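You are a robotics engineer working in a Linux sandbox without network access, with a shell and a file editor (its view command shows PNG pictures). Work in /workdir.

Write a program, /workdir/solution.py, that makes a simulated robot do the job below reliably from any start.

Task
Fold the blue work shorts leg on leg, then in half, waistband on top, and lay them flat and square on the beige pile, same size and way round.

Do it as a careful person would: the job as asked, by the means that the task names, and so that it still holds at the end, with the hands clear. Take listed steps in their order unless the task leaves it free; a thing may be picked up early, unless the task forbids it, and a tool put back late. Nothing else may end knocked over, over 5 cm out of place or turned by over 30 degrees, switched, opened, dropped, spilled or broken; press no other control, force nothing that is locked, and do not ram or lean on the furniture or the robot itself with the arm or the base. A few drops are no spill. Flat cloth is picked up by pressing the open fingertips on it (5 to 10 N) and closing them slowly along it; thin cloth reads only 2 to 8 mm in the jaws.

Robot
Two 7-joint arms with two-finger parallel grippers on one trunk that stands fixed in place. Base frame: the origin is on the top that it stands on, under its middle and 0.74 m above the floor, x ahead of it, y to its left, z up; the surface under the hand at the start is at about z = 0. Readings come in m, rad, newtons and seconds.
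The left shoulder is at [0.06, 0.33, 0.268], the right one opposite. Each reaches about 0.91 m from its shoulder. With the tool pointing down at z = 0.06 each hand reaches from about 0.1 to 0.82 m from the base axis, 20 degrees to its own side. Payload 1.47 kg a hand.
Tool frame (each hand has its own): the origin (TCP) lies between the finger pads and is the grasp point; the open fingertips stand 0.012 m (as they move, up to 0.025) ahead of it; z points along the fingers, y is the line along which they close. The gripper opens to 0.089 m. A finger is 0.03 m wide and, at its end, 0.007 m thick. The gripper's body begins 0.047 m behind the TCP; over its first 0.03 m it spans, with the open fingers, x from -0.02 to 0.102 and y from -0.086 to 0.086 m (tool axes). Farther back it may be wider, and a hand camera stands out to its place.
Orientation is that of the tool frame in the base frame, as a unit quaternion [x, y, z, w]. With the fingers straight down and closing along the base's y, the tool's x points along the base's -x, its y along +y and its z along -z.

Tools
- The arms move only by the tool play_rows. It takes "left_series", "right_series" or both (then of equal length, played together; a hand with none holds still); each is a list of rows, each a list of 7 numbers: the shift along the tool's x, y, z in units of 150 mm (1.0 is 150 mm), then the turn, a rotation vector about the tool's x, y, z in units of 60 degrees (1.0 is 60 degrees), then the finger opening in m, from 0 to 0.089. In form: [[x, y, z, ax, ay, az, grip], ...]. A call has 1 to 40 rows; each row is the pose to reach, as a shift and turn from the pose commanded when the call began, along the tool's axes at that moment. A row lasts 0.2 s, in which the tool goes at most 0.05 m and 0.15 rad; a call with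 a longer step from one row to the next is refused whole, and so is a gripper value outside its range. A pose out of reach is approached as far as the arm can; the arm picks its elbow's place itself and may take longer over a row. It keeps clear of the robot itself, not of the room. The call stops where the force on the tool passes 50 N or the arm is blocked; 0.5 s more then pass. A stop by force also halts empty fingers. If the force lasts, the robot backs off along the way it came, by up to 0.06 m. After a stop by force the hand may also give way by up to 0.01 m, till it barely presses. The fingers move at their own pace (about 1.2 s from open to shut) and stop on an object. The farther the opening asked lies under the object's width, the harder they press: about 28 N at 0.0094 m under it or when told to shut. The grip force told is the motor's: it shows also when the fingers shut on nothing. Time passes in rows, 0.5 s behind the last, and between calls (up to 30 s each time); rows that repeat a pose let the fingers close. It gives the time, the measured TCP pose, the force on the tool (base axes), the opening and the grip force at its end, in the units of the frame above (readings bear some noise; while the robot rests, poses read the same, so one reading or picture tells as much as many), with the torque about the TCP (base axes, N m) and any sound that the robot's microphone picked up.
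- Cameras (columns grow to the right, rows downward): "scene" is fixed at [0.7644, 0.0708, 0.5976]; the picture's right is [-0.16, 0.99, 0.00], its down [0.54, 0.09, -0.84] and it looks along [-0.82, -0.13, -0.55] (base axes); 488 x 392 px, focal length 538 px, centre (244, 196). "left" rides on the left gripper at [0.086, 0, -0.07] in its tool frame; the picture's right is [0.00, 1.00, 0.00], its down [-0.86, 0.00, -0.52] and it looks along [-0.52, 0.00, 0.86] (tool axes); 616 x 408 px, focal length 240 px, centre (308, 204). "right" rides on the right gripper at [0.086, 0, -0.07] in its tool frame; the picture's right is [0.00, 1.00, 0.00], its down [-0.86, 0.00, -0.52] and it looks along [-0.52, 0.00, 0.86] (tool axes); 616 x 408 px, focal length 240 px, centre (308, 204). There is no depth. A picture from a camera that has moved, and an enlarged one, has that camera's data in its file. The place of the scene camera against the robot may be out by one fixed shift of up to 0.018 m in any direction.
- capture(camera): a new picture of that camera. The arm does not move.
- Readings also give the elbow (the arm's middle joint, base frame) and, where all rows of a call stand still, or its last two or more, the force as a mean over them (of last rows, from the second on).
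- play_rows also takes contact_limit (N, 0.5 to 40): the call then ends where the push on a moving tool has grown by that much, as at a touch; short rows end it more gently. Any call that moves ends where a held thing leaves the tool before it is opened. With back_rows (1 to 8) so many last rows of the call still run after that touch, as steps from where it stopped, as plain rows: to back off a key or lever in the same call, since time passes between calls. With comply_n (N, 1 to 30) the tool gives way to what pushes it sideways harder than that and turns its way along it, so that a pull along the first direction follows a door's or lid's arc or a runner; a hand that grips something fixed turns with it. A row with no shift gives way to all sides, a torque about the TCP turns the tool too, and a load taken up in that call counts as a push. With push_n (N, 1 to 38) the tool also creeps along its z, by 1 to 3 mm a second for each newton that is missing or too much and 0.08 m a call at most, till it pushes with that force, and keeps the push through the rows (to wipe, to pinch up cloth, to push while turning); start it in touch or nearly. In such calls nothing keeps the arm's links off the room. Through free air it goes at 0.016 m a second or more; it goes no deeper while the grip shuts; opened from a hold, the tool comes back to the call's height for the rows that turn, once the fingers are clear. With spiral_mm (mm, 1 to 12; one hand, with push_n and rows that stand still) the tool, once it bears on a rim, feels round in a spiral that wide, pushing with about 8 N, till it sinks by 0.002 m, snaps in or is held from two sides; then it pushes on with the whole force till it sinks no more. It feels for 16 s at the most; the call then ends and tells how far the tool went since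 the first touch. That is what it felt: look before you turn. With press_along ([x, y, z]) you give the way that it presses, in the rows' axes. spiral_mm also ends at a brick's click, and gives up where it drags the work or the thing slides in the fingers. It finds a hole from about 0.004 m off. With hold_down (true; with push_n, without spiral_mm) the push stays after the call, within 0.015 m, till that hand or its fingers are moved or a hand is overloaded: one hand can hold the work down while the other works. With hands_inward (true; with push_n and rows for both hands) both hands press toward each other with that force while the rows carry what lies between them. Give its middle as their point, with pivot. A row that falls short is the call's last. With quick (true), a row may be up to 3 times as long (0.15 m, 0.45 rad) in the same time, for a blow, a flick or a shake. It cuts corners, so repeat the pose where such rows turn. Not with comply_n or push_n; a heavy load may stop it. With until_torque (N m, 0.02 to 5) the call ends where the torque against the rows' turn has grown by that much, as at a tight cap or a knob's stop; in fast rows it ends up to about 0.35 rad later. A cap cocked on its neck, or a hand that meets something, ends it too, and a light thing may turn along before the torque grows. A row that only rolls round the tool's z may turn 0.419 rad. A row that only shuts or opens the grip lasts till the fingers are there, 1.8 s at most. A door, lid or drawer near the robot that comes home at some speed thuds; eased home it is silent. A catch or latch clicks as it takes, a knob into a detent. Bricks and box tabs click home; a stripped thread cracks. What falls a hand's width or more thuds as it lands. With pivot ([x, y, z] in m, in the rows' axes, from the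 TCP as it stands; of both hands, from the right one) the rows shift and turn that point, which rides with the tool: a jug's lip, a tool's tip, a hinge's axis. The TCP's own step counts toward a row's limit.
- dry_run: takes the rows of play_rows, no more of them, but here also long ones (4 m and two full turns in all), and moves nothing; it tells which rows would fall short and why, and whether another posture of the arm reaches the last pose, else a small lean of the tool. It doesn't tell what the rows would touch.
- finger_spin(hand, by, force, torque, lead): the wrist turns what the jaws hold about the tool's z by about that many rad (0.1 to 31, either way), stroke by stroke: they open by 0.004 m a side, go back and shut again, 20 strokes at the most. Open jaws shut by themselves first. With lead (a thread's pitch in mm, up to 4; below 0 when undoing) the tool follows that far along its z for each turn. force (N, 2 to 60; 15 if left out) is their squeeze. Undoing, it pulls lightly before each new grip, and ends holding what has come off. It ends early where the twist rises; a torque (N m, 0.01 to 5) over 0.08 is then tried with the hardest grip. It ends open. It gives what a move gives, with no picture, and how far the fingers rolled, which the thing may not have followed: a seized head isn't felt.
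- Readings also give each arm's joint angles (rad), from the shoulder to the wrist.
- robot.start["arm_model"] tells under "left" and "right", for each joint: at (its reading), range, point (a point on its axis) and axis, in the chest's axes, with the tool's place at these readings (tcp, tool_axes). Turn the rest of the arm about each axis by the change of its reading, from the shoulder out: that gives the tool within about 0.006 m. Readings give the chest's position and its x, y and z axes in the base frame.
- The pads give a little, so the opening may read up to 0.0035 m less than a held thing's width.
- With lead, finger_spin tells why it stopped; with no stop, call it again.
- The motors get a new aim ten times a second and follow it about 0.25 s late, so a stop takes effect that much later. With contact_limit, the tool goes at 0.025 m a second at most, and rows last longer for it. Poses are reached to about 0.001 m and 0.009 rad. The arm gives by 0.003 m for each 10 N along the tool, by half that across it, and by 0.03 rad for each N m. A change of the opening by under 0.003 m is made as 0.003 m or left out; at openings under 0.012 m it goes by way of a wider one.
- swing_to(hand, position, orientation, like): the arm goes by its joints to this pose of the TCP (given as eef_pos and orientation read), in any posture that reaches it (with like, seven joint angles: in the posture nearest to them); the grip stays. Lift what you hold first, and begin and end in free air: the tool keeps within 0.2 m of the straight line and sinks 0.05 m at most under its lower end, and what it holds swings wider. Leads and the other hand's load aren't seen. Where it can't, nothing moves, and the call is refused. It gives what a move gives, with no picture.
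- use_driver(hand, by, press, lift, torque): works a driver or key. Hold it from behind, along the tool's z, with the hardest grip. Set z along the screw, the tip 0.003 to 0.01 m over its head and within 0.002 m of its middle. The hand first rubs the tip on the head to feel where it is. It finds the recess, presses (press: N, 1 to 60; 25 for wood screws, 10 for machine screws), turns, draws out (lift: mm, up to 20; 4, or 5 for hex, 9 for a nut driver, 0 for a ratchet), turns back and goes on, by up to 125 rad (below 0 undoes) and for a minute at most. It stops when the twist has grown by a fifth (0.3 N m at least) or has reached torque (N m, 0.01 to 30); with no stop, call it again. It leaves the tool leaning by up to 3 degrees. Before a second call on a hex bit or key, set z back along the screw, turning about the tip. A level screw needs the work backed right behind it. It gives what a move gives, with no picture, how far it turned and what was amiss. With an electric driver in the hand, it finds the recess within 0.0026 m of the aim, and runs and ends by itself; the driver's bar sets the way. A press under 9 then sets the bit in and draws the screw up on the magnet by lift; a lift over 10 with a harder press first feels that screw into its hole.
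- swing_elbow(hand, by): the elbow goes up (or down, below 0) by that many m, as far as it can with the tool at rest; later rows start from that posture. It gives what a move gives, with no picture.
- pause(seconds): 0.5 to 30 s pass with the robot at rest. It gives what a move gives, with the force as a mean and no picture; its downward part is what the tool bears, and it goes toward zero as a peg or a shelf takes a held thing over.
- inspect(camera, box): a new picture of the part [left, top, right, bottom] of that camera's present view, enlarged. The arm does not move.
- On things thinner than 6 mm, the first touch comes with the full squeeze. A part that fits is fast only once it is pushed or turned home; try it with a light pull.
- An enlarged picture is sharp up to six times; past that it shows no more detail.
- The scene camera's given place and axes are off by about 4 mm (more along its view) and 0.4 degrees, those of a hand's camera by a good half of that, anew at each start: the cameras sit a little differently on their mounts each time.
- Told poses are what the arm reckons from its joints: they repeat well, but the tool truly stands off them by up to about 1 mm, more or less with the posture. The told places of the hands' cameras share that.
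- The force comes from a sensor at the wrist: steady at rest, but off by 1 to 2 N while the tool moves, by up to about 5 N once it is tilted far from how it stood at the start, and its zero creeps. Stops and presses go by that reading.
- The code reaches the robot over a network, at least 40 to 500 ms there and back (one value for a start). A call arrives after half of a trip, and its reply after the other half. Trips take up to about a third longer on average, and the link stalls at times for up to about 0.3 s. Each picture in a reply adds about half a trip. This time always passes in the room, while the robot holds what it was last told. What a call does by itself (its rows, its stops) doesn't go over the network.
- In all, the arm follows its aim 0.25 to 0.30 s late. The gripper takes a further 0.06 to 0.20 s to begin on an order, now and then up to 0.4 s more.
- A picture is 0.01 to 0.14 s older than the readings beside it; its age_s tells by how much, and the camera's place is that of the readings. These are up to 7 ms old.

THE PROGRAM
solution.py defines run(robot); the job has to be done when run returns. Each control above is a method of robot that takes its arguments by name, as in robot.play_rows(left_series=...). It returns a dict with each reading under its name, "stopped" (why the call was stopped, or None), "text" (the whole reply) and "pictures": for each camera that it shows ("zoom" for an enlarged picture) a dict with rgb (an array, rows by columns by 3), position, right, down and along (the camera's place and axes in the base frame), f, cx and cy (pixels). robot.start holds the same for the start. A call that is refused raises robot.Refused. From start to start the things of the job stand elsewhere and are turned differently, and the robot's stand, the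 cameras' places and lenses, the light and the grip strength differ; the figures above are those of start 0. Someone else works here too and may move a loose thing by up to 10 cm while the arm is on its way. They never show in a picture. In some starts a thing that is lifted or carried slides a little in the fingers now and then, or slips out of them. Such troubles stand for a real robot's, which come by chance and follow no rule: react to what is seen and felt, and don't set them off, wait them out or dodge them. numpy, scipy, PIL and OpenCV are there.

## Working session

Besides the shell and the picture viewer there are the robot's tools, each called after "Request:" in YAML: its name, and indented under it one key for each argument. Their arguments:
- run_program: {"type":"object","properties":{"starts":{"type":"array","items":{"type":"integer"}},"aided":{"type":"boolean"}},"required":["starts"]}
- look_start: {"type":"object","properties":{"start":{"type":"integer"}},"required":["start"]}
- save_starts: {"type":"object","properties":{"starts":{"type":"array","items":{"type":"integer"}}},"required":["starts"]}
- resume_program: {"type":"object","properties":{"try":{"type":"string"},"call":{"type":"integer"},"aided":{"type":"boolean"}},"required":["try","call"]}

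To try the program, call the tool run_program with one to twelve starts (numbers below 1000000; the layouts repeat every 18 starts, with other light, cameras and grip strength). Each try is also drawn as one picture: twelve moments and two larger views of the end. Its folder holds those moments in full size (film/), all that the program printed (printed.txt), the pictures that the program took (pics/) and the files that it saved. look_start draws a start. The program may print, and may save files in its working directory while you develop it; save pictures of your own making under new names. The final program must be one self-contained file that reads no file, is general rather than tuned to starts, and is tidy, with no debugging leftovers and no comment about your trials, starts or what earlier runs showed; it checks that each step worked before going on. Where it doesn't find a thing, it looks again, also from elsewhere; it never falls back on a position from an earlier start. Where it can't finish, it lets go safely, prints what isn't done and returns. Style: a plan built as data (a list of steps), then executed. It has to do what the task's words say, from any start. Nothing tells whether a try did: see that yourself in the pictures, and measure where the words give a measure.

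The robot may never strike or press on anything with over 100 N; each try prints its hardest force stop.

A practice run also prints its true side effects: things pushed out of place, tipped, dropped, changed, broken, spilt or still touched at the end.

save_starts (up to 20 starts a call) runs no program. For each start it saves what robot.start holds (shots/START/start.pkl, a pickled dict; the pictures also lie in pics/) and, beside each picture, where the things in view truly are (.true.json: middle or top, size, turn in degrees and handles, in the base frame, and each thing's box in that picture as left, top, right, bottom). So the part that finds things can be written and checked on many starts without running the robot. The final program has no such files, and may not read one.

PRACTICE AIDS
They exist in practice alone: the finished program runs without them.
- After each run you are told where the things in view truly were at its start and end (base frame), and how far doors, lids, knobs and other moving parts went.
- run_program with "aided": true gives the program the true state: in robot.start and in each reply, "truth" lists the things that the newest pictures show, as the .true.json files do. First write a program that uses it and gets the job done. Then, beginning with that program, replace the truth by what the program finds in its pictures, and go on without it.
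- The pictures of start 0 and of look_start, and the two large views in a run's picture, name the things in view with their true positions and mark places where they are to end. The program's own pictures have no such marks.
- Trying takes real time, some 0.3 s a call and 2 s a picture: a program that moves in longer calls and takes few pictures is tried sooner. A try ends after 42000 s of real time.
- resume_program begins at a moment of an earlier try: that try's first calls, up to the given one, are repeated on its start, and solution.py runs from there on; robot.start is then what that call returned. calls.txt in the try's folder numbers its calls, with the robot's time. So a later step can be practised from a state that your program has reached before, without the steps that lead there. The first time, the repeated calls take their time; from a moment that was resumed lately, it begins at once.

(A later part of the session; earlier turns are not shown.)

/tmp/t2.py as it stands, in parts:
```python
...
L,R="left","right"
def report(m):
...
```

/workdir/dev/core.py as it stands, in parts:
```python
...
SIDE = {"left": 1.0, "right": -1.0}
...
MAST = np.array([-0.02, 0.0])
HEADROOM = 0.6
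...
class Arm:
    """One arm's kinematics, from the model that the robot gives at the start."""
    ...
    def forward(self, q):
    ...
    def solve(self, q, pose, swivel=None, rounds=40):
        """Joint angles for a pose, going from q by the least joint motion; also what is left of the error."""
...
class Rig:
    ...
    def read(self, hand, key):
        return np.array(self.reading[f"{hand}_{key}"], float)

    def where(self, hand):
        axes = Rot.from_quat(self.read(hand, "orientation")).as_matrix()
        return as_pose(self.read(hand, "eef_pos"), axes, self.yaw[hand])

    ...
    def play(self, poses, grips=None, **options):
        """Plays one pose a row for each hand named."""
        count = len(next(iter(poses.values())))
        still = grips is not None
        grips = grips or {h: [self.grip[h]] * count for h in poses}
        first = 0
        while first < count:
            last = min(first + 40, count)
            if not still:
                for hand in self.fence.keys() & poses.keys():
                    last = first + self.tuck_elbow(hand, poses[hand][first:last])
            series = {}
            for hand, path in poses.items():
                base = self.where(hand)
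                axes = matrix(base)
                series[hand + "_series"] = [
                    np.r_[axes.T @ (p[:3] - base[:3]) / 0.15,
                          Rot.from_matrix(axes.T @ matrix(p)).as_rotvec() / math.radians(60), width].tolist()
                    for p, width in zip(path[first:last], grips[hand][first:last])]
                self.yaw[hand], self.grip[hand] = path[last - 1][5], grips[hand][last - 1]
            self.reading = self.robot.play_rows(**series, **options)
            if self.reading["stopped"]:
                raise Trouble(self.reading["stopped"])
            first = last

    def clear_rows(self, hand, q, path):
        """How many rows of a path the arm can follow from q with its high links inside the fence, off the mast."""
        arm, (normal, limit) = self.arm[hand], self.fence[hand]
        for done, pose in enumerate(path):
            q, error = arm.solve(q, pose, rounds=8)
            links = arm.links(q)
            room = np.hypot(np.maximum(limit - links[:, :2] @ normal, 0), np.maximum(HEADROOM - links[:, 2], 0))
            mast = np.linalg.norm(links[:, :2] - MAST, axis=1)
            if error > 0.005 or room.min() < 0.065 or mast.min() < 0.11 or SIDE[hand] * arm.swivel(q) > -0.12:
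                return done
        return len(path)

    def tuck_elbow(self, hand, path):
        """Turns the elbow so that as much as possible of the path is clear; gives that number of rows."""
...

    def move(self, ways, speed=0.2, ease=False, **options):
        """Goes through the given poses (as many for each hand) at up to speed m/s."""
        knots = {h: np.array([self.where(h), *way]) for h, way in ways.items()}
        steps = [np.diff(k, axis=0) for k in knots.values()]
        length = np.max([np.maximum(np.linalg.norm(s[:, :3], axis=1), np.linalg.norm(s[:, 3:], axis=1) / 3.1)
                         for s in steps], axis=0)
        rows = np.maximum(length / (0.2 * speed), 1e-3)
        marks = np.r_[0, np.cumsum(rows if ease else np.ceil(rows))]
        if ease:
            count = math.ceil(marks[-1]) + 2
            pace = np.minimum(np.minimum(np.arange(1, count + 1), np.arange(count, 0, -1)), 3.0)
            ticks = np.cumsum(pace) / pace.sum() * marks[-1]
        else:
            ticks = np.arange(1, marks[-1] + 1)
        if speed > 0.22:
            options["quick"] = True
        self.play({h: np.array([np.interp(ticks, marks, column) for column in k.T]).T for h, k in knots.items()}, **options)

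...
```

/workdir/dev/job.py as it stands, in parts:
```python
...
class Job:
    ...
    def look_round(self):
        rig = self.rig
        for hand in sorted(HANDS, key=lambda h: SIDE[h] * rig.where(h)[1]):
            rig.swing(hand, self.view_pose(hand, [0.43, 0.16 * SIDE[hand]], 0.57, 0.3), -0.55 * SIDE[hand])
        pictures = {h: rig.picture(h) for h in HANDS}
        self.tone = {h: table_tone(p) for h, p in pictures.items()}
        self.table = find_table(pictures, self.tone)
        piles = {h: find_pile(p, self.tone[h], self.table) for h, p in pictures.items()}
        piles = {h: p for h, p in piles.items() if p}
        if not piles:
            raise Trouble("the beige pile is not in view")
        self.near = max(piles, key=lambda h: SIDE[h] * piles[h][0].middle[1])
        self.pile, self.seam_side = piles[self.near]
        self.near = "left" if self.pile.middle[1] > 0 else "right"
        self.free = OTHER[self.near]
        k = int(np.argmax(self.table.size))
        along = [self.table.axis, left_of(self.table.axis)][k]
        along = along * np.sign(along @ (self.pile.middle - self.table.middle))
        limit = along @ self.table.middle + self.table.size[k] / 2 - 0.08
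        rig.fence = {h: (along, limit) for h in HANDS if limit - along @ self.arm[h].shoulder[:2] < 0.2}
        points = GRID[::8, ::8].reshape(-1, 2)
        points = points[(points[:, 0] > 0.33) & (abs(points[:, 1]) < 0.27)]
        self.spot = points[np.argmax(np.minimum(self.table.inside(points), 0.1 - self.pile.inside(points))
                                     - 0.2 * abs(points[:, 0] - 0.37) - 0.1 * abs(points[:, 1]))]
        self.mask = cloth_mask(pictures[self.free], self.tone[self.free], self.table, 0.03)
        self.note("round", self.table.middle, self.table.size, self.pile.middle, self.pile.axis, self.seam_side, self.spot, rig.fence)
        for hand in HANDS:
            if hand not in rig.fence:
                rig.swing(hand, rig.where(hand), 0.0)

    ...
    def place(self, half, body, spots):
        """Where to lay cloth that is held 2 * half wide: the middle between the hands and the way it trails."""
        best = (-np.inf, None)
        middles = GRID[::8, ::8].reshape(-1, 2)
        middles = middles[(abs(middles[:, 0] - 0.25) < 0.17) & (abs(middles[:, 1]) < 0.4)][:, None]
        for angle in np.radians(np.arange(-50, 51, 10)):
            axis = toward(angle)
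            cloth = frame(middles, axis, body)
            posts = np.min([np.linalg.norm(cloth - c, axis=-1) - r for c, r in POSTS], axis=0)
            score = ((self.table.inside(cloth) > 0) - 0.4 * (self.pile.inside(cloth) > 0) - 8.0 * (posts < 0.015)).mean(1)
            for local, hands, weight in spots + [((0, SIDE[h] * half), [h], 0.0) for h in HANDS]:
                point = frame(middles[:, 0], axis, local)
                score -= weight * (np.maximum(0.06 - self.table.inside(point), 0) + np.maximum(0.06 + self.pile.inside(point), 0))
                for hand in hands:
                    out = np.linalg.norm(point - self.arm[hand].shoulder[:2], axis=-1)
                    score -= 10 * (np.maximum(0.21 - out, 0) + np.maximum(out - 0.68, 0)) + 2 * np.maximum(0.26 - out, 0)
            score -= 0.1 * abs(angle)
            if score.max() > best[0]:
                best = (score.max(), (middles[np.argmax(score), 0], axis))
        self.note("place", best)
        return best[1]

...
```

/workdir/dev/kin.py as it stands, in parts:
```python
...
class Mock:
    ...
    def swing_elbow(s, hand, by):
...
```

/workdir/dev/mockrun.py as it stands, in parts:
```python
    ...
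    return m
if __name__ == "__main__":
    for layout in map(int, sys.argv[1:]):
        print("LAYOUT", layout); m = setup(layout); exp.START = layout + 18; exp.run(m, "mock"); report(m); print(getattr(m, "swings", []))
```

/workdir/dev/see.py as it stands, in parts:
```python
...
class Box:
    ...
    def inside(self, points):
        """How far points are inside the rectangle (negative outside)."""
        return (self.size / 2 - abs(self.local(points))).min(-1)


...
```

View /tmp/m.png

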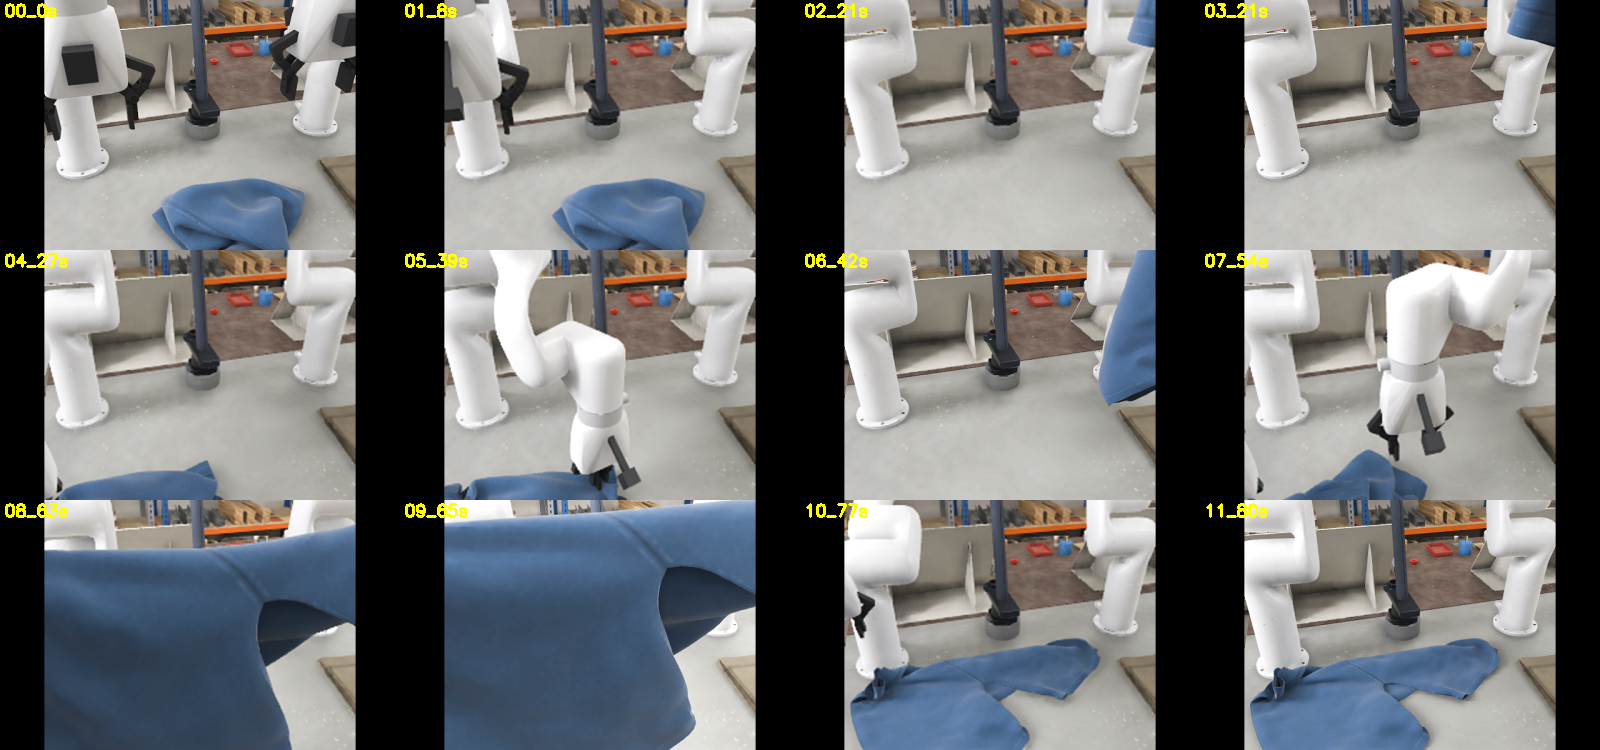

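```bash
cd /workdir/dev; python3 - <<'E'
import re
s=open('core.py').read()
a=s.index("    def clear_rows"); b=s.index("    def move(self")
s=s[:a]+'''    def strain(self, hand, q, path):
        """For each pose of a path followed from q: by how much the arm comes too near the mast, the table or
        what overhangs the table's end, or misses the pose."""
        arm, strains = self.arm[hand], []
        for pose in path:
            q, error = arm.solve(q, pose, rounds=8)
            links, swivel = arm.links(q), arm.swivel(q)
            faults = [error - 0.003, 0.105 - np.linalg.norm(links[:, :2] - MAST, axis=1).min(), 0.05 * (abs(swivel) - 1.3)]
            if hand in self.fence:
                normal, limit = self.fence[hand]
                room = np.hypot(np.maximum(limit - links[:, :2] @ normal, 0), np.maximum(HEADROOM - links[:, 2], 0))
                faults += [3 * (0.07 - room.min()), 0.1 * (SIDE[hand] * swivel + 0.12)]
            strains.append(np.maximum(faults, 0).sum())
        return np.array(strains)

    def set_elbow(self, hand, path):
        """Raises or lowers the elbow if the path needs it; gives the number of rows for which that will do."""
        arm, q, here = self.arm[hand], self.read(hand, "joint angles"), self.where(hand)
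        strains, postures = [self.strain(hand, q, [here, *path])], [q]
        if strains[0].max() < 0.004:
            return len(path)
        for swivel in np.sign(arm.swivel(q)) * np.array([0.5, 0.3, 0.7, 0.1, 0.9, 1.1]):
            postures.append(arm.solve(q, here, swivel)[0])
            strains.append(self.strain(hand, postures[-1], [here, *path]))
        strains = np.array(strains)
        excess = np.c_[strains - strains.min(0), np.ones(len(strains))] > 0.012
        rows = excess.argmax(1) - 1
        best = np.argmax(rows - strains.sum(1) + 0.05 * (np.arange(len(rows)) == 0))
        rise = arm.forward(postures[best])[2][3, 2] - arm.forward(q)[2][3, 2]
        if abs(rise) > 0.004:
            self.reading = self.robot.swing_elbow(hand=hand, by=float(rise))
        return max(rows[best], min(6, len(path)))

'''+s[b:]
s=s.replace('''                for hand in self.fence.keys() & poses.keys():
                    last = first + self.tuck_elbow(hand, poses[hand][first:last])''','''                for hand in poses:
                    last = first + self.set_elbow(hand, poses[hand][first:last])''')
open('core.py','w').write(s)
s=open('job.py').read()
s=s.replace('''        points = points[(points[:, 0] > 0.33) & (abs(points[:, 1]) < 0.27)]
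        self.spot = points[np.argmax(np.minimum(self.table.inside(points), 0.1 - self.pile.inside(points))
                                     - 0.2 * abs(points[:, 0] - 0.37) - 0.1 * abs(points[:, 1]))]''','''        points = points[(points[:, 0] > 0.3) & (abs(points[:, 1]) < 0.31)]
        room = np.minimum(self.table.inside(points), -self.pile.inside(points))
        self.spot = points[room > room.max() - 0.02].mean(0)''')
s=s.replace('''            score = ((self.table.inside(cloth) > 0) - 0.4 * (self.pile.inside(cloth) > 0) - 8.0 * (posts < 0.015)).mean(1)''','''            score = (0.7 * (self.table.inside(cloth) > 0) - 3.0 * (self.pile.inside(cloth) > -0.01) - 8.0 * (posts < 0.02)).mean(1)''')
s=s.replace('''score -= 10 * (np.maximum(0.21 - out, 0) + np.maximum(out - 0.68, 0)) + 2 * np.maximum(0.26 - out, 0)''','''score -= 10 * (np.maximum(0.19 - out, 0) + np.maximum(out - 0.68, 0)) + np.maximum(0.24 - out, 0)
                    score -= 3 * np.maximum(0.17 - point[:, 0], 0) * np.clip(SIDE[hand] * -point[:, 1] / 0.1 + 1, 0, 1)''')
s=s.replace("score -= 0.1 * abs(angle)","score -= 0.2 * abs(angle)")
open('job.py','w').write(s)
E
time python3 mockrun.py 3 7 1 4 0 2 2>&1 | cut -c1-200
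```

```text
LAYOUT 3
    round [ 0.25 -0.09] [0.7 1.1] [0.34 0.2 ] [0.99 0.14] 1 [ 0.3  -0.27] {'left': (array([-0.,  1.]), np.float64(0.385))}
    place (np.float64(0.677130434782605), (array([ 0.16, -0.26]), array([1., 0.])))
    place (np.float64(0.45457600861274877), (array([ 0.26, -0.36]), array([1., 0.])))
round      t  6.0 | l y 0.35 pole0.26 e0.000 v0.00 sw-0.55 -0.1 -0.6  0.4  1.9  0.2  1.5  0.3 | r y 0.40 pole0.09 e0.000 v0.00 sw 0.00  0.6 -0.5  0.0  1.9 -0.2  1.5  0.6
pick       t 17.0                                                                               | r y 0.43 pole0.30 e0.000 v0.26 sw-0.39  0.7 -0.4 -0.2  1.1 -0.3  1.4  0.1
tipA       t 38.2 | l y 0.45 pole0.14 e0.000 v0.36 sw-0.10 -1.3 -0.1  2.5  1.1  0.2  0.3 -0.1 | r y 0.56 pole0.34 e0.000 v0.14 sw-0.20  0.3 -0.1 -1.1  1.0  0.6  2.6  1.2
tipB       t 46.8                                                                               | r y 0.67 pole0.34 e0.000 v0.40 sw-0.37  0.6 -0.5 -0.9  2.8  1.0  1.3  0.7
wide       t 77.6 | l y 0.29 pole0.14 e0.000 v0.82 sw-0.44  0.1 -0.7  0.3  2.2  0.1  1.4  0.3 | r y 0.58 pole0.11 e0.013 v0.98 sw 1.04  2.4  0.7 -2.8  1.5  0.4  2.0 -0.2
waist      t103.0 | l y 0.33 pole0.10 e0.018 v0.67 sw-0.63 -0.1 -0.8  0.4  2.2  0.3  1.4  0.2 | r y 0.52 pole0.18 e0.000 v0.42 sw 0.91  2.2  0.6 -2.7  1.4  0.4  2.0 -0.3
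legs       t116.8 | l y 0.25 pole0.25 e0.000 v0.00 sw-0.63 -0.1 -0.8  0.4  2.2  0.3  1.4  0.2 | r y 0.39 pole0.12 e0.000 v0.35 sw 0.83  2.2  0.6 -2.7  1.4  0.4  1.9 -0.3
pile       t152.6 | l y 0.31 pole0.10 e0.000 v0.58 sw-0.37  0.2 -0.7  0.3  2.2  0.1  1.4  0.4 | r y 0.44 pole0.10 e0.002 v0.37 sw 0.74  3.1  0.7 -3.0  1.6  0.1  2.0  0.1
[('tipA', -0.065), ('tipA', 0.035), ('wide', -0.016), ('wide', -0.025), ('wide', -0.009), ('wide', -0.028), ('wide', 0.052), ('waist', -0.033), ('pile', 0.008), ('pile', 0.021), ('pile', -0.016), ('pi
LAYOUT 7
    round [ 0.2  -0.13] [0.7 1.1] [0.32 0.16] [0.97 0.26] 1 [ 0.3  -0.27] {'left': (array([-0.,  1.]), np.float64(0.34))}
    place (np.float64(0.6651304347826004), (array([ 0.16, -0.3 ]), array([1., 0.])))
    place (np.float64(0.3819891877503513), (array([ 0.26, -0.38]), array([1., 0.])))
round      t  6.0 | l y 0.34 pole0.26 e0.000 v0.00 sw-0.55 -0.1 -0.6  0.4  1.9  0.2  1.5  0.3 | r y 0.40 pole0.24 e0.000 v0.00 sw 0.00  0.6 -0.5  0.0  1.9 -0.2  1.5  0.6
pick       t 17.0                                                                               | r y 0.43 pole0.32 e0.000 v0.27 sw-0.39  0.7 -0.4 -0.2  1.1 -0.3  1.4  0.1
tipA       t 39.4 | l y 0.27 pole0.11 e0.000 v0.43 sw-1.90 -1.2 -0.9  0.8  1.0  2.1  1.0 -0.5 | r y 0.56 pole0.34 e0.000 v0.14 sw-0.20  0.3 -0.1 -1.1  1.0  0.6  2.6  1.2
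tipB       t 48.0                                                                               | r y 0.67 pole0.34 e0.000 v0.40 sw-0.37  0.6 -0.5 -0.9  2.8  1.0  1.3  0.7
wide       t 72.0 | l y 0.31 pole0.12 e0.000 v0.94 sw-0.58  0.1 -0.8  0.4  2.2  0.2  1.4  0.4 | r y 0.62 pole0.30 e0.018 v0.76 sw 0.00  0.2 -0.6  0.0  1.5 -0.0  1.9  0.1
waist      t101.2 | l y 0.44 pole0.13 e0.000 v0.44 sw 0.83 -1.4  0.8  2.6  2.2 -0.6  1.7  1.3 | r y 0.54 pole0.32 e0.000 v0.42 sw 0.15 -0.1 -0.5  0.1  1.4  0.0  1.9  0.0
legs       t117.0 | l y 0.41 pole0.30 e0.002 v0.02 sw 0.10 -2.2  0.7  3.1  2.2 -0.2  1.4  0.9 | r y 0.42 pole0.27 e0.000 v0.35 sw 0.07  0.0 -0.4  0.0  1.4 -0.0  1.9  0.1
pile       t148.6 | l y 0.43 pole0.13 e0.007 v0.26 sw-0.53  0.1 -0.7  0.4  2.2  0.2  1.4  0.5 | r y 0.46 pole0.18 e0.000 v0.38 sw 0.31  0.2 -0.7  0.1  1.6 -0.0  2.0  0.3
[('tipA', -0.038), ('tipA', -0.013), ('tipA', -0.02), ('wide', 0.063), ('wide', -0.047), ('waist', -0.048), ('waist', 0.014), ('waist', -0.011), ('legs', 0.036), ('pile', -0.011), ('pile', -0.029)]
LAYOUT 1
    round [0.25 0.11] [0.7 1.1] [0.38 0.38] [ 1.   -0.09] 1 [ 0.3 -0.1] {}
    place (np.float64(0.5117896921245708), (array([ 0.14, -0.14]), array([0.87, 0.5 ])))
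    place (np.float64(0.48357041371691073), (array([0.16, 0.04]), array([ 0.87, -0.5 ])))
round      t  9.0 | l y 0.40 pole0.26 e0.000 v0.00 sw-0.00  0.6 -0.5  0.0  1.9 -0.2  1.5  0.6 | r y 0.43 pole0.26 e0.000 v0.00 sw 0.00  0.6 -0.5  0.0  1.9 -0.2  1.5  0.6
pick       t 21.4 | l y 0.42 pole0.34 e0.000 v0.16 sw 0.54  0.5 -0.8 -0.4  2.3 -0.3  1.4  0.3 | r y 0.41 pole0.25 e0.000 v0.23 sw-0.07  0.8 -0.4 -0.0  1.1 -0.0  1.4  0.0
tipA       t 37.0 | l y 0.44 pole0.23 e0.000 v0.30 sw-0.03  1.0 -0.2  0.1  1.1  0.0  0.8 -0.0 | r y 0.46 pole0.29 e0.000 v0.15 sw-0.52  0.3 -0.4 -0.5  1.3  0.5  2.2  1.7
tipB       t 45.6                                                                               | r y 0.53 pole0.33 e0.000 v0.42 sw-0.18  0.9 -0.3 -0.6  2.7  1.6  1.1  0.7
wide       t 78.4 | l y 0.46 pole0.11 e0.000 v0.28 sw 0.18  0.1 -0.7 -0.1  2.3 -0.1  1.4  0.0 | r y 0.42 pole0.20 e0.000 v0.57 sw 0.20  0.6 -0.2  0.4  1.2 -0.2  2.0  0.9
waist      t103.0 | l y 0.40 pole0.30 e0.000 v0.27 sw 0.11  0.1 -0.7 -0.1  2.3 -0.1  1.4  0.0 | r y 0.42 pole0.13 e0.000 v0.44 sw 0.19  0.7 -0.2  0.4  1.2 -0.2  2.0  1.0
legs       t118.2 | l y 0.35 pole0.33 e0.000 v0.00 sw 0.11  0.1 -0.7 -0.1  2.3 -0.1  1.4  0.0 | r y 0.46 pole0.13 e0.000 v0.42 sw-0.01  1.3 -0.2 -0.0  1.2 -0.3  2.0  1.1
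pile       t145.2 | l y 0.41 pole0.25 e0.000 v0.29 sw 0.22  0.2 -0.7 -0.2  2.3 -0.1  1.4  0.1 | r y 0.44 pole0.17 e0.000 v0.41 sw-0.05  1.2 -0.4 -0.0  1.3 -0.3  2.0  1.0
[]
LAYOUT 4
    round [0.25 0.01] [0.7 1.1] [0.35 0.24] [ 0.98 -0.21] 1 [ 0.3  -0.22] {'left': (array([-0.,  1.]), np.float64(0.48500000000000004))}
    place (np.float64(0.5705947382801164), (array([ 0.14, -0.22]), array([1., 0.])))
    place (np.float64(0.4466894208316251), (array([ 0.26, -0.26]), array([1., 0.])))
round      t  6.0 | l y 0.34 pole0.26 e0.000 v0.00 sw-0.55 -0.1 -0.6  0.4  1.9  0.2  1.5  0.3 | r y 0.40 pole0.20 e0.000 v0.00 sw 0.00  0.6 -0.5  0.0  1.9 -0.2  1.5  0.6
pick       t 17.0                                                                               | r y 0.43 pole0.31 e0.000 v0.27 sw-0.30  0.8 -0.4 -0.1  1.1 -0.2  1.4  0.1
tipA       t 39.4 | l y 0.34 pole0.11 e0.000 v0.25 sw-0.59 -0.9 -0.3  1.6  1.0  0.9  0.4 -0.5 | r y 0.55 pole0.34 e0.000 v0.14 sw-0.12  0.3 -0.1 -1.1  1.0  0.7  2.6  1.3
tipB       t 48.0                                                                               | r y 0.66 pole0.34 e0.000 v0.43 sw-0.33  0.7 -0.4 -0.9  2.7  1.1  1.3  0.7
wide       t 74.8 | l y 0.31 pole0.16 e0.000 v0.63 sw-0.30  0.2 -0.8  0.2  2.3  0.1  1.4  0.3 | r y 0.54 pole0.10 e0.000 v0.57 sw 1.10  2.6  0.7 -2.8  1.5  0.3  2.0 -0.0
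waist      t 99.8 | l y 0.31 pole0.13 e0.000 v0.70 sw-0.60 -0.2 -0.8  0.4  2.3  0.3  1.4  0.1 | r y 0.42 pole0.22 e0.000 v0.39 sw 0.79  2.4  0.5 -2.7  1.4  0.3  1.9 -0.1
legs       t113.4 | l y 0.25 pole0.26 e0.000 v0.00 sw-0.60 -0.2 -0.8  0.4  2.3  0.3  1.4  0.1 | r y 0.33 pole0.15 e0.000 v0.40 sw 0.74  2.5  0.5 -2.7  1.4  0.3  1.9 -0.1
pile       t148.4 | l y 0.32 pole0.11 e0.000 v0.34 sw-0.39  0.0 -0.8  0.3  2.3  0.1  1.4  0.3 | r y 0.45 pole0.11 e0.000 v0.39 sw-1.05  1.7 -0.7 -0.3  1.5 -0.6  2.2  1.1
[('tipA', -0.031), ('tipA', 0.013), ('tipA', 0.086), ('wide', -0.023), ('wide', -0.025), ('wide', 0.053), ('waist', -0.037), ('pile', 0.025), ('pile', 0.047), ('pile', 0.011), ('pile', 0.012)]
LAYOUT 0
    round [ 0.29 -0.17] [0.7 1.1] [ 0.31 -0.41] [-1.    0.02] 1 [0.32 0.06] {}
    place (np.float64(0.44409775181329364), (array([0.24, 0.1 ]), array([1., 0.])))
    place (np.float64(0.5623450442355693), (array([ 0.22, -0.  ]), array([1., 0.])))
round      t  9.0 | l y 0.43 pole0.26 e0.000 v0.00 sw-0.00  0.6 -0.5  0.0  1.9 -0.2  1.5  0.6 | r y 0.43 pole0.26 e0.000 v0.00 sw 0.00  0.6 -0.5  0.0  1.9 -0.2  1.5  0.6
pick       t 21.4 | l y 0.44 pole0.20 e0.000 v0.27 sw 0.12  1.0 -0.4 -0.1  1.1 -0.1  1.4  0.0 | r y 0.42 pole0.34 e0.000 v0.21 sw-0.90  0.5 -1.1 -0.3  2.4 -0.4  1.6  0.3
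tipA       t 37.2 | l y 0.42 pole0.29 e0.000 v0.15 sw 0.47  0.4 -0.4 -0.4  1.4  0.5  2.1  1.8 | r y 0.45 pole0.25 e0.000 v0.35 sw-0.06  1.1 -0.2 -0.1  1.1 -0.1  0.9  0.0
tipB       t 45.6 | l y 0.49 pole0.33 e0.000 v0.44 sw 0.22  0.8 -0.3 -0.8  2.7  1.3  1.2  0.7                                                                              
wide       t 65.4 | l y 0.43 pole0.30 e0.000 v0.64 sw 0.03  0.9 -0.1 -0.2  1.1 -0.2  1.9  0.7 | r y 0.45 pole0.26 e0.000 v0.60 sw-1.33  0.9 -1.2 -0.4  2.3 -0.5  1.7  0.5
waist      t 89.6 | l y 0.44 pole0.23 e0.000 v0.57 sw 0.01  1.0  0.1  0.1  0.9 -0.3  2.0  0.9 | r y 0.42 pole0.21 e0.010 v0.79 sw 0.39  2.6  1.0 -3.0  2.4  0.2  1.5 -0.5
legs       t105.4 | l y 0.45 pole0.13 e0.000 v0.45 sw-0.11  1.7  0.1 -0.8  0.9 -0.2  2.0  0.9 | r y 0.37 pole0.23 e0.000 v0.00 sw 0.39  2.6  1.0 -3.0  2.4  0.2  1.5 -0.5
pile       t132.0 | l y 0.45 pole0.10 e0.000 v0.52 sw 0.43  2.0 -0.3 -0.6  1.2 -0.5  2.1  1.2 | r y 0.43 pole0.11 e0.000 v0.37 sw 0.65  2.4  1.0 -2.9  2.4  0.3  1.6 -0.6
[]
LAYOUT 2
    round [0.27 0.12] [0.7 1.1] [0.48 0.34] [ 0.89 -0.45] 1 [ 0.31 -0.01] {}
    place (np.float64(0.39174139879075004), (array([0.1, 0.1]), array([ 0.87, -0.5 ])))
    place (np.float64(0.3781597502323112), (array([0.16, 0.04]), array([ 0.87, -0.5 ])))
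round      t  9.0 | l y 0.40 pole0.26 e0.000 v0.00 sw-0.00  0.6 -0.5  0.0  1.9 -0.2  1.5  0.6 | r y 0.43 pole0.26 e0.000 v0.00 sw 0.00  0.6 -0.5  0.0  1.9 -0.2  1.5  0.6
pick       t 21.8 | l y 0.40 pole0.34 e0.000 v0.14 sw 0.24  0.6 -0.4 -0.4  2.0 -0.2  1.3  0.2 | r y 0.44 pole0.13 e0.000 v0.31 sw-0.06  1.0 -0.3 -0.0  1.1 -0.0  1.3  0.0
tipA       t 37.4 | l y 0.44 pole0.26 e0.000 v0.29 sw-0.11  0.8 -0.3  0.1  1.1  0.1  1.0 -0.0 | r y 0.40 pole0.27 e0.000 v0.16 sw-0.45  0.4 -0.5 -0.3  1.4  0.5  2.0  1.9
tipB       t 46.0                                                                               | r y 0.44 pole0.33 e0.000 v0.33 sw-0.06  1.1 -0.1 -0.6  2.6  1.8  1.0  0.6
wide       t 78.0 | l y 0.41 pole0.26 e0.000 v0.65 sw 0.15  0.4 -0.4 -0.2  2.0 -0.1  1.3  0.2 | r y 0.46 pole0.10 e0.000 v0.33 sw 0.11  0.7 -0.1  0.5  1.1 -0.2  2.0  1.1
waist      t102.2 | l y 0.42 pole0.31 e0.000 v0.27 sw 0.12  0.3 -0.4 -0.2  2.0 -0.1  1.3  0.1 | r y 0.43 pole0.13 e0.000 v0.54 sw 0.13  0.9 -0.2  0.3  1.2 -0.2  2.0  1.0
legs       t117.4 | l y 0.36 pole0.34 e0.000 v0.00 sw 0.12  0.3 -0.4 -0.2  2.0 -0.1  1.3  0.1 | r y 0.46 pole0.13 e0.000 v0.42 sw-0.07  1.4 -0.2 -0.1  1.2 -0.3  2.0  1.1
pile       t144.4 | l y 0.42 pole0.26 e0.000 v0.24 sw 0.14  0.4 -0.4 -0.2  2.0 -0.1  1.3  0.2 | r y 0.44 pole0.17 e0.000 v0.41 sw-0.02  1.3 -0.1 -0.1  1.1 -0.3  2.0  1.1
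[]
real	0m21.374s
user	0m20.743s
sys	0m0.338s
```

```bash
cd /workdir/dev; python3 - <<'E'
s=open('core.py').read()
s=s.replace('''0.05 * (abs(swivel) - 1.3)]''','''0.05 * (abs(swivel) - 1.3),
                      0.05 * (abs(q[2]) - 1.7)]''')
s=s.replace("np.array([0.5, 0.3, 0.7, 0.1, 0.9, 1.1])","np.array([0.5, 0.3, 0.7, 0.15, 0.03, 0.9, 1.1])")
open('core.py','w').write(s)
s=open('job.py').read()
s=s.replace('''        self.spot = points[room > room.max() - 0.02].mean(0)''','''        self.spot = points[room > room.max() - 0.02].mean(0) + [0.04, 0.0]''')
open('job.py','w').write(s)
s=open('mockrun.py').read()
s=s.replace('''report(m); print''','''report(m); detail(m); print''')
s=s.replace('''if __name__''','''def detail(m):
    import os
    h = os.environ.get("H")
    if not h: return
    arm = Arm(m.start, h); last = None
    for tag, t, q, err in m.trace[::int(os.environ.get("S", 3))]:
        if h not in err or tag not in os.environ.get("T", tag): continue
        tcp, tool, P, A = arm.forward(q[h]); L = arm.links(q[h]); hi = L[L[:, 2] > 0.535]
        print(f"{tag} {t:5.1f} tcp{np.round(tcp,2)} el{np.round(P[3],2)} wr{np.round(P[4],2)} y{(hi[:,1]*SIDE[h]).max() if len(hi) else 0:5.2f} sw{arm.swivel(q[h]):5.2f} q{np.round(q[h],1)} e{err[h][0]:.3f}")
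if __name__''')
open('mockrun.py','w').write(s)
E
H=left T=tipA,wide python3 mockrun.py 7 2>&1 | cut -c1-200
```

```text
LAYOUT 7
    round [ 0.2  -0.13] [0.7 1.1] [0.32 0.16] [0.97 0.26] 1 [ 0.34 -0.27] {'left': (array([-0.,  1.]), np.float64(0.34))}
    place (np.float64(0.6651304347826004), (array([ 0.16, -0.3 ]), array([1., 0.])))
    place (np.float64(0.3819891877503513), (array([ 0.26, -0.38]), array([1., 0.])))
round      t  6.0 | l y 0.34 pole0.26 e0.000 v0.00 sw-0.55 -0.1 -0.6  0.4  1.9  0.2  1.5  0.3 | r y 0.40 pole0.24 e0.000 v0.00 sw 0.00  0.6 -0.5  0.0  1.9 -0.2  1.5  0.6
pick       t 17.0                                                                               | r y 0.43 pole0.32 e0.000 v0.27 sw-0.41  0.7 -0.4 -0.2  1.1 -0.3  1.4  0.1
tipA       t 39.4 | l y 0.27 pole0.11 e0.000 v0.33 sw-1.91 -1.3 -0.9  0.8  1.0  2.1  1.0 -0.5 | r y 0.54 pole0.34 e0.000 v0.14 sw-0.03  0.2 -0.0 -1.1  0.9  0.7  2.6  1.3
tipB       t 48.0                                                                               | r y 0.65 pole0.33 e0.000 v0.39 sw-0.27  0.7 -0.3 -0.9  2.7  1.1  1.3  0.7
wide       t 76.0 | l y 0.28 pole0.11 e0.000 v0.68 sw-0.60  0.1 -0.8  0.4  2.2  0.2  1.4  0.4 | r y 0.62 pole0.34 e0.000 v0.79 sw-0.43  0.6 -0.6 -0.2  1.5 -0.2  1.9  0.3
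waist      t112.0 | l y 0.41 pole0.09 e0.000 v0.53 sw 0.91 -1.3  0.9  2.6  2.2 -0.7  1.7  1.3 | r y 0.54 pole0.34 e0.000 v0.71 sw-0.32  0.6 -0.5 -0.2  1.4 -0.2  1.9  0.3
legs       t127.8 | l y 0.41 pole0.30 e0.003 v0.03 sw 0.10 -2.2  0.7  3.1  2.2 -0.2  1.4  0.9 | r y 0.45 pole0.34 e0.000 v0.35 sw-0.42  0.7 -0.5 -0.3  1.4 -0.3  1.9  0.3
pile       t160.2 | l y 0.43 pole0.09 e0.007 v0.26 sw-0.53  0.1 -0.7  0.4  2.2  0.2  1.4  0.5 | r y 0.46 pole0.22 e0.000 v0.38 sw-0.36  0.7 -0.6 -0.1  1.5 -0.2  2.0  0.5
tipA  20.4 tcp[0.45 0.11 0.45] el[-0.    0.2   0.53] wr[0.32 0.2  0.66] y 0.20 sw-0.74 q[-0.9 -0.6  0.8  1.8  0.9  1.6  0.5] e0.000
tipA  21.0 tcp[0.52 0.05 0.43] el[0.08 0.27 0.56] wr[0.43 0.23 0.59] y 0.27 sw-0.28 q[-1.1 -0.2  1.2  1.8  1.1  1.3  1. ] e0.000
tipA  24.4 tcp[ 0.6 -0.   0.4] el[0.18 0.16 0.48] wr[0.53 0.22 0.49] y 0.00 sw-0.87 q[-1.9 -0.8  1.7  1.6  2.   1.9  1.3] e0.000
tipA  25.8 tcp[ 0.41 -0.    0.4 ] el[0.   0.14 0.49] wr[0.34 0.22 0.5 ] y 0.00 sw-0.86 q[-1.  -0.8  1.   2.3  1.8  1.9  1.3] e0.000
tipA  27.2 tcp[ 0.43 -0.    0.33] el[0.02 0.14 0.5 ] wr[0.36 0.23 0.43] y 0.00 sw-0.77 q[-1.1 -0.7  1.2  2.4  1.9  1.8  1.1] e0.000
tipA  27.8 tcp[ 0.46 -0.06  0.29] el[0.07 0.14 0.5 ] wr[0.4  0.17 0.38] y 0.00 sw-0.73 q[-1.3 -0.7  1.5  2.3  2.1  1.7  1. ] e0.000
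tipA  29.2 tcp[ 0.46 -0.12  0.29] el[0.06 0.13 0.48] wr[0.39 0.11 0.38] y 0.00 sw-0.76 q[-1.3 -0.7  1.6  2.2  2.2  1.6  1.1] e0.000
tipA  29.8 tcp[ 0.46 -0.19  0.29] el[0.06 0.11 0.47] wr[0.39 0.05 0.38] y 0.00 sw-0.81 q[-1.3 -0.8  1.7  2.   2.2  1.5  1.2] e0.000
tipA  34.0 tcp[ 0.46 -0.2   0.31] el[0.07 0.13 0.49] wr[0.39 0.03 0.39] y 0.00 sw-0.67 q[-1.4 -0.7  1.8  2.   2.2  1.3  1.2] e0.000
tipA  34.6 tcp[ 0.45 -0.15  0.43] el[0.04 0.19 0.53] wr[0.38 0.09 0.5 ] y 0.00 sw-0.55 q[-1.  -0.5  1.4  2.   1.9  1.3  1.3] e0.000
tipA  35.2 tcp[ 0.44 -0.09  0.55] el[0.02 0.21 0.54] wr[0.36 0.15 0.6 ] y 0.22 sw-0.60 q[-0.9 -0.5  1.   1.9  1.8  1.5  1.5] e0.000
tipA  35.8 tcp[ 0.41 -0.12  0.61] el[-0.01  0.19  0.52] wr[0.31 0.12 0.64] y 0.18 sw-0.83 q[-0.8 -0.6  0.9  1.8  1.9  1.4  1.1] e0.000
tipA  36.4 tcp[ 0.39 -0.14  0.68] el[-0.03  0.17  0.5 ] wr[0.27 0.09 0.68] y 0.14 sw-1.08 q[-0.9 -0.8  0.9  1.7  2.   1.3  0.7] e0.000
tipA  37.0 tcp[ 0.36 -0.17  0.74] el[-0.02  0.15  0.49] wr[0.23 0.06 0.71] y 0.12 sw-1.34 q[-0.9 -0.9  0.9  1.5  2.   1.2  0.2] e0.000
tipA  37.6 tcp[ 0.34 -0.19  0.8 ] el[-0.01  0.13  0.47] wr[0.2  0.02 0.74] y 0.09 sw-1.62 q[-1.1 -0.9  0.8  1.3  2.1  1.1 -0.2] e0.000
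tipA  38.2 tcp[ 0.32 -0.21  0.85] el[0.03 0.12 0.47] wr[ 0.18 -0.01  0.76] y 0.08 sw-1.88 q[-1.3 -0.9  0.8  1.1  2.1  1.1 -0.5] e0.000
wide  51.2 tcp[ 0.32 -0.2   0.82] el[0.01 0.24 0.55] wr[0.18 0.01 0.76] y 0.27 sw-0.64 q[-0.6 -0.4  1.3  1.2  1.   0.5 -0.4] e0.000
wide  51.8 tcp[ 0.34 -0.16  0.69] el[-0.03  0.25  0.54] wr[0.19 0.05 0.72] y 0.26 sw-0.73 q[-0.4 -0.5  0.9  1.5  1.   0.9 -0.1] e0.000
wide  52.4 tcp[ 0.36 -0.12  0.56] el[-0.04  0.24  0.53] wr[0.22 0.06 0.68] y 0.21 sw-0.75 q[-0.4 -0.6  0.9  1.7  0.9  1.1  0.3] e0.000
wide  53.0 tcp[ 0.38 -0.08  0.52] el[0.01 0.23 0.54] wr[0.26 0.05 0.71] y 0.24 sw-0.67 q[-0.7 -0.4  1.1  1.5  0.7  1.5  0.8] e0.000
wide  53.6 tcp[ 0.39 -0.04  0.47] el[0.07 0.19 0.53] wr[0.32 0.02 0.71] y 0.16 sw-0.70 q[-1.2 -0.4  1.6  1.2  0.6  1.8  1.2] e0.000
wide  55.0 tcp[ 0.4  -0.02  0.46] el[0.08 0.18 0.52] wr[0.33 0.02 0.71] y 0.15 sw-0.77 q[-1.4 -0.5  1.6  1.1  0.5  1.9  1.3] e0.000
wide  58.0 tcp[0.4  0.02 0.46] el[0.06 0.2  0.54] wr[0.33 0.05 0.71] y 0.21 sw-0.69 q[-1.2 -0.4  1.4  1.3  0.5  1.9  1.2] e0.000
wide  63.4 tcp[0.45 0.01 0.49] el[0.1  0.19 0.53] wr[0.36 0.06 0.73] y 0.16 sw-0.81 q[-1.5 -0.5  1.6  1.1  0.6  1.9  1.1] e0.000
wide  64.8 tcp[0.41 0.01 0.46] el[0.07 0.2  0.53] wr[0.34 0.05 0.7 ] y 0.17 sw-0.68 q[-1.2 -0.4  1.5  1.3  0.5  1.9  1.2] e0.000
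wide  65.4 tcp[0.53 0.01 0.44] el[0.12 0.18 0.52] wr[0.41 0.06 0.67] y 0.16 sw-0.74 q[-1.6 -0.5  1.7  1.2  0.6  1.6  1.1] e0.000
wide  66.0 tcp[0.62 0.01 0.43] el[0.17 0.17 0.49] wr[0.47 0.07 0.64] y 0.14 sw-0.80 q[-1.9 -0.6  1.8  1.1  0.7  1.5  1. ] e0.000
wide  69.4 tcp[0.58 0.01 0.37] el[0.18 0.16 0.48] wr[0.49 0.04 0.6 ] y 0.10 sw-0.82 q[-1.9 -0.7  1.9  1.1  0.7  1.6  1. ] e0.000
wide  70.0 tcp[0.5  0.01 0.29] el[0.08 0.16 0.51] wr[0.41 0.04 0.53] y 0.00 sw-0.68 q[-1.4 -0.6  1.7  1.7  0.6  1.4  1. ] e0.000
wide  70.6 tcp[0.41 0.01 0.21] el[0.01 0.17 0.51] wr[0.33 0.04 0.45] y 0.00 sw-0.66 q[-1.  -0.6  1.5  2.1  0.6  1.2  1. ] e0.000
wide  71.2 tcp[0.33 0.01 0.13] el[-0.04  0.18  0.5 ] wr[0.25 0.04 0.38] y 0.00 sw-0.69 q[-0.7 -0.7  1.5  2.4  0.8  1.   1.1] e0.000
wide  71.8 tcp[0.23 0.01 0.07] el[-0.09  0.21  0.49] wr[0.16 0.04 0.31] y 0.00 sw-0.72 q[-0.4 -0.7  1.5  2.6  1.   0.9  1.2] e0.000
wide  72.4 tcp[0.16 0.01 0.04] el[-0.12  0.24  0.48] wr[0.09 0.05 0.28] y 0.00 sw-0.74 q[-0.2 -0.7  1.6  2.7  1.1  0.8  1.3] e0.000
wide  74.6 tcp[0.16 0.01 0.14] el[-0.15  0.29  0.48] wr[0.1  0.06 0.39] y 0.00 sw-0.84 q[ 0.  -0.9  1.1  2.6  0.8  1.2  1.4] e0.000
wide  75.2 tcp[0.22 0.06 0.24] el[-0.15  0.31  0.48] wr[0.14 0.1  0.48] y 0.00 sw-0.82 q[ 0.1 -0.9  0.8  2.5  0.5  1.3  1. ] e0.000
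wide  75.8 tcp[0.29 0.11 0.35] el[-0.12  0.32  0.5 ] wr[0.18 0.15 0.58] y 0.23 sw-0.67 q[ 0.1 -0.8  0.5  2.3  0.3  1.4  0.6] e0.000
[('tipA', -0.038), ('tipA', -0.079), ('tipA', 0.02), ('wide', 0.064), ('wide', -0.014), ('wide', -0.038), ('wide', -0.024), ('waist', -0.047), ('waist', -0.049), ('waist', -0.128), ('waist', 0.015), (
```

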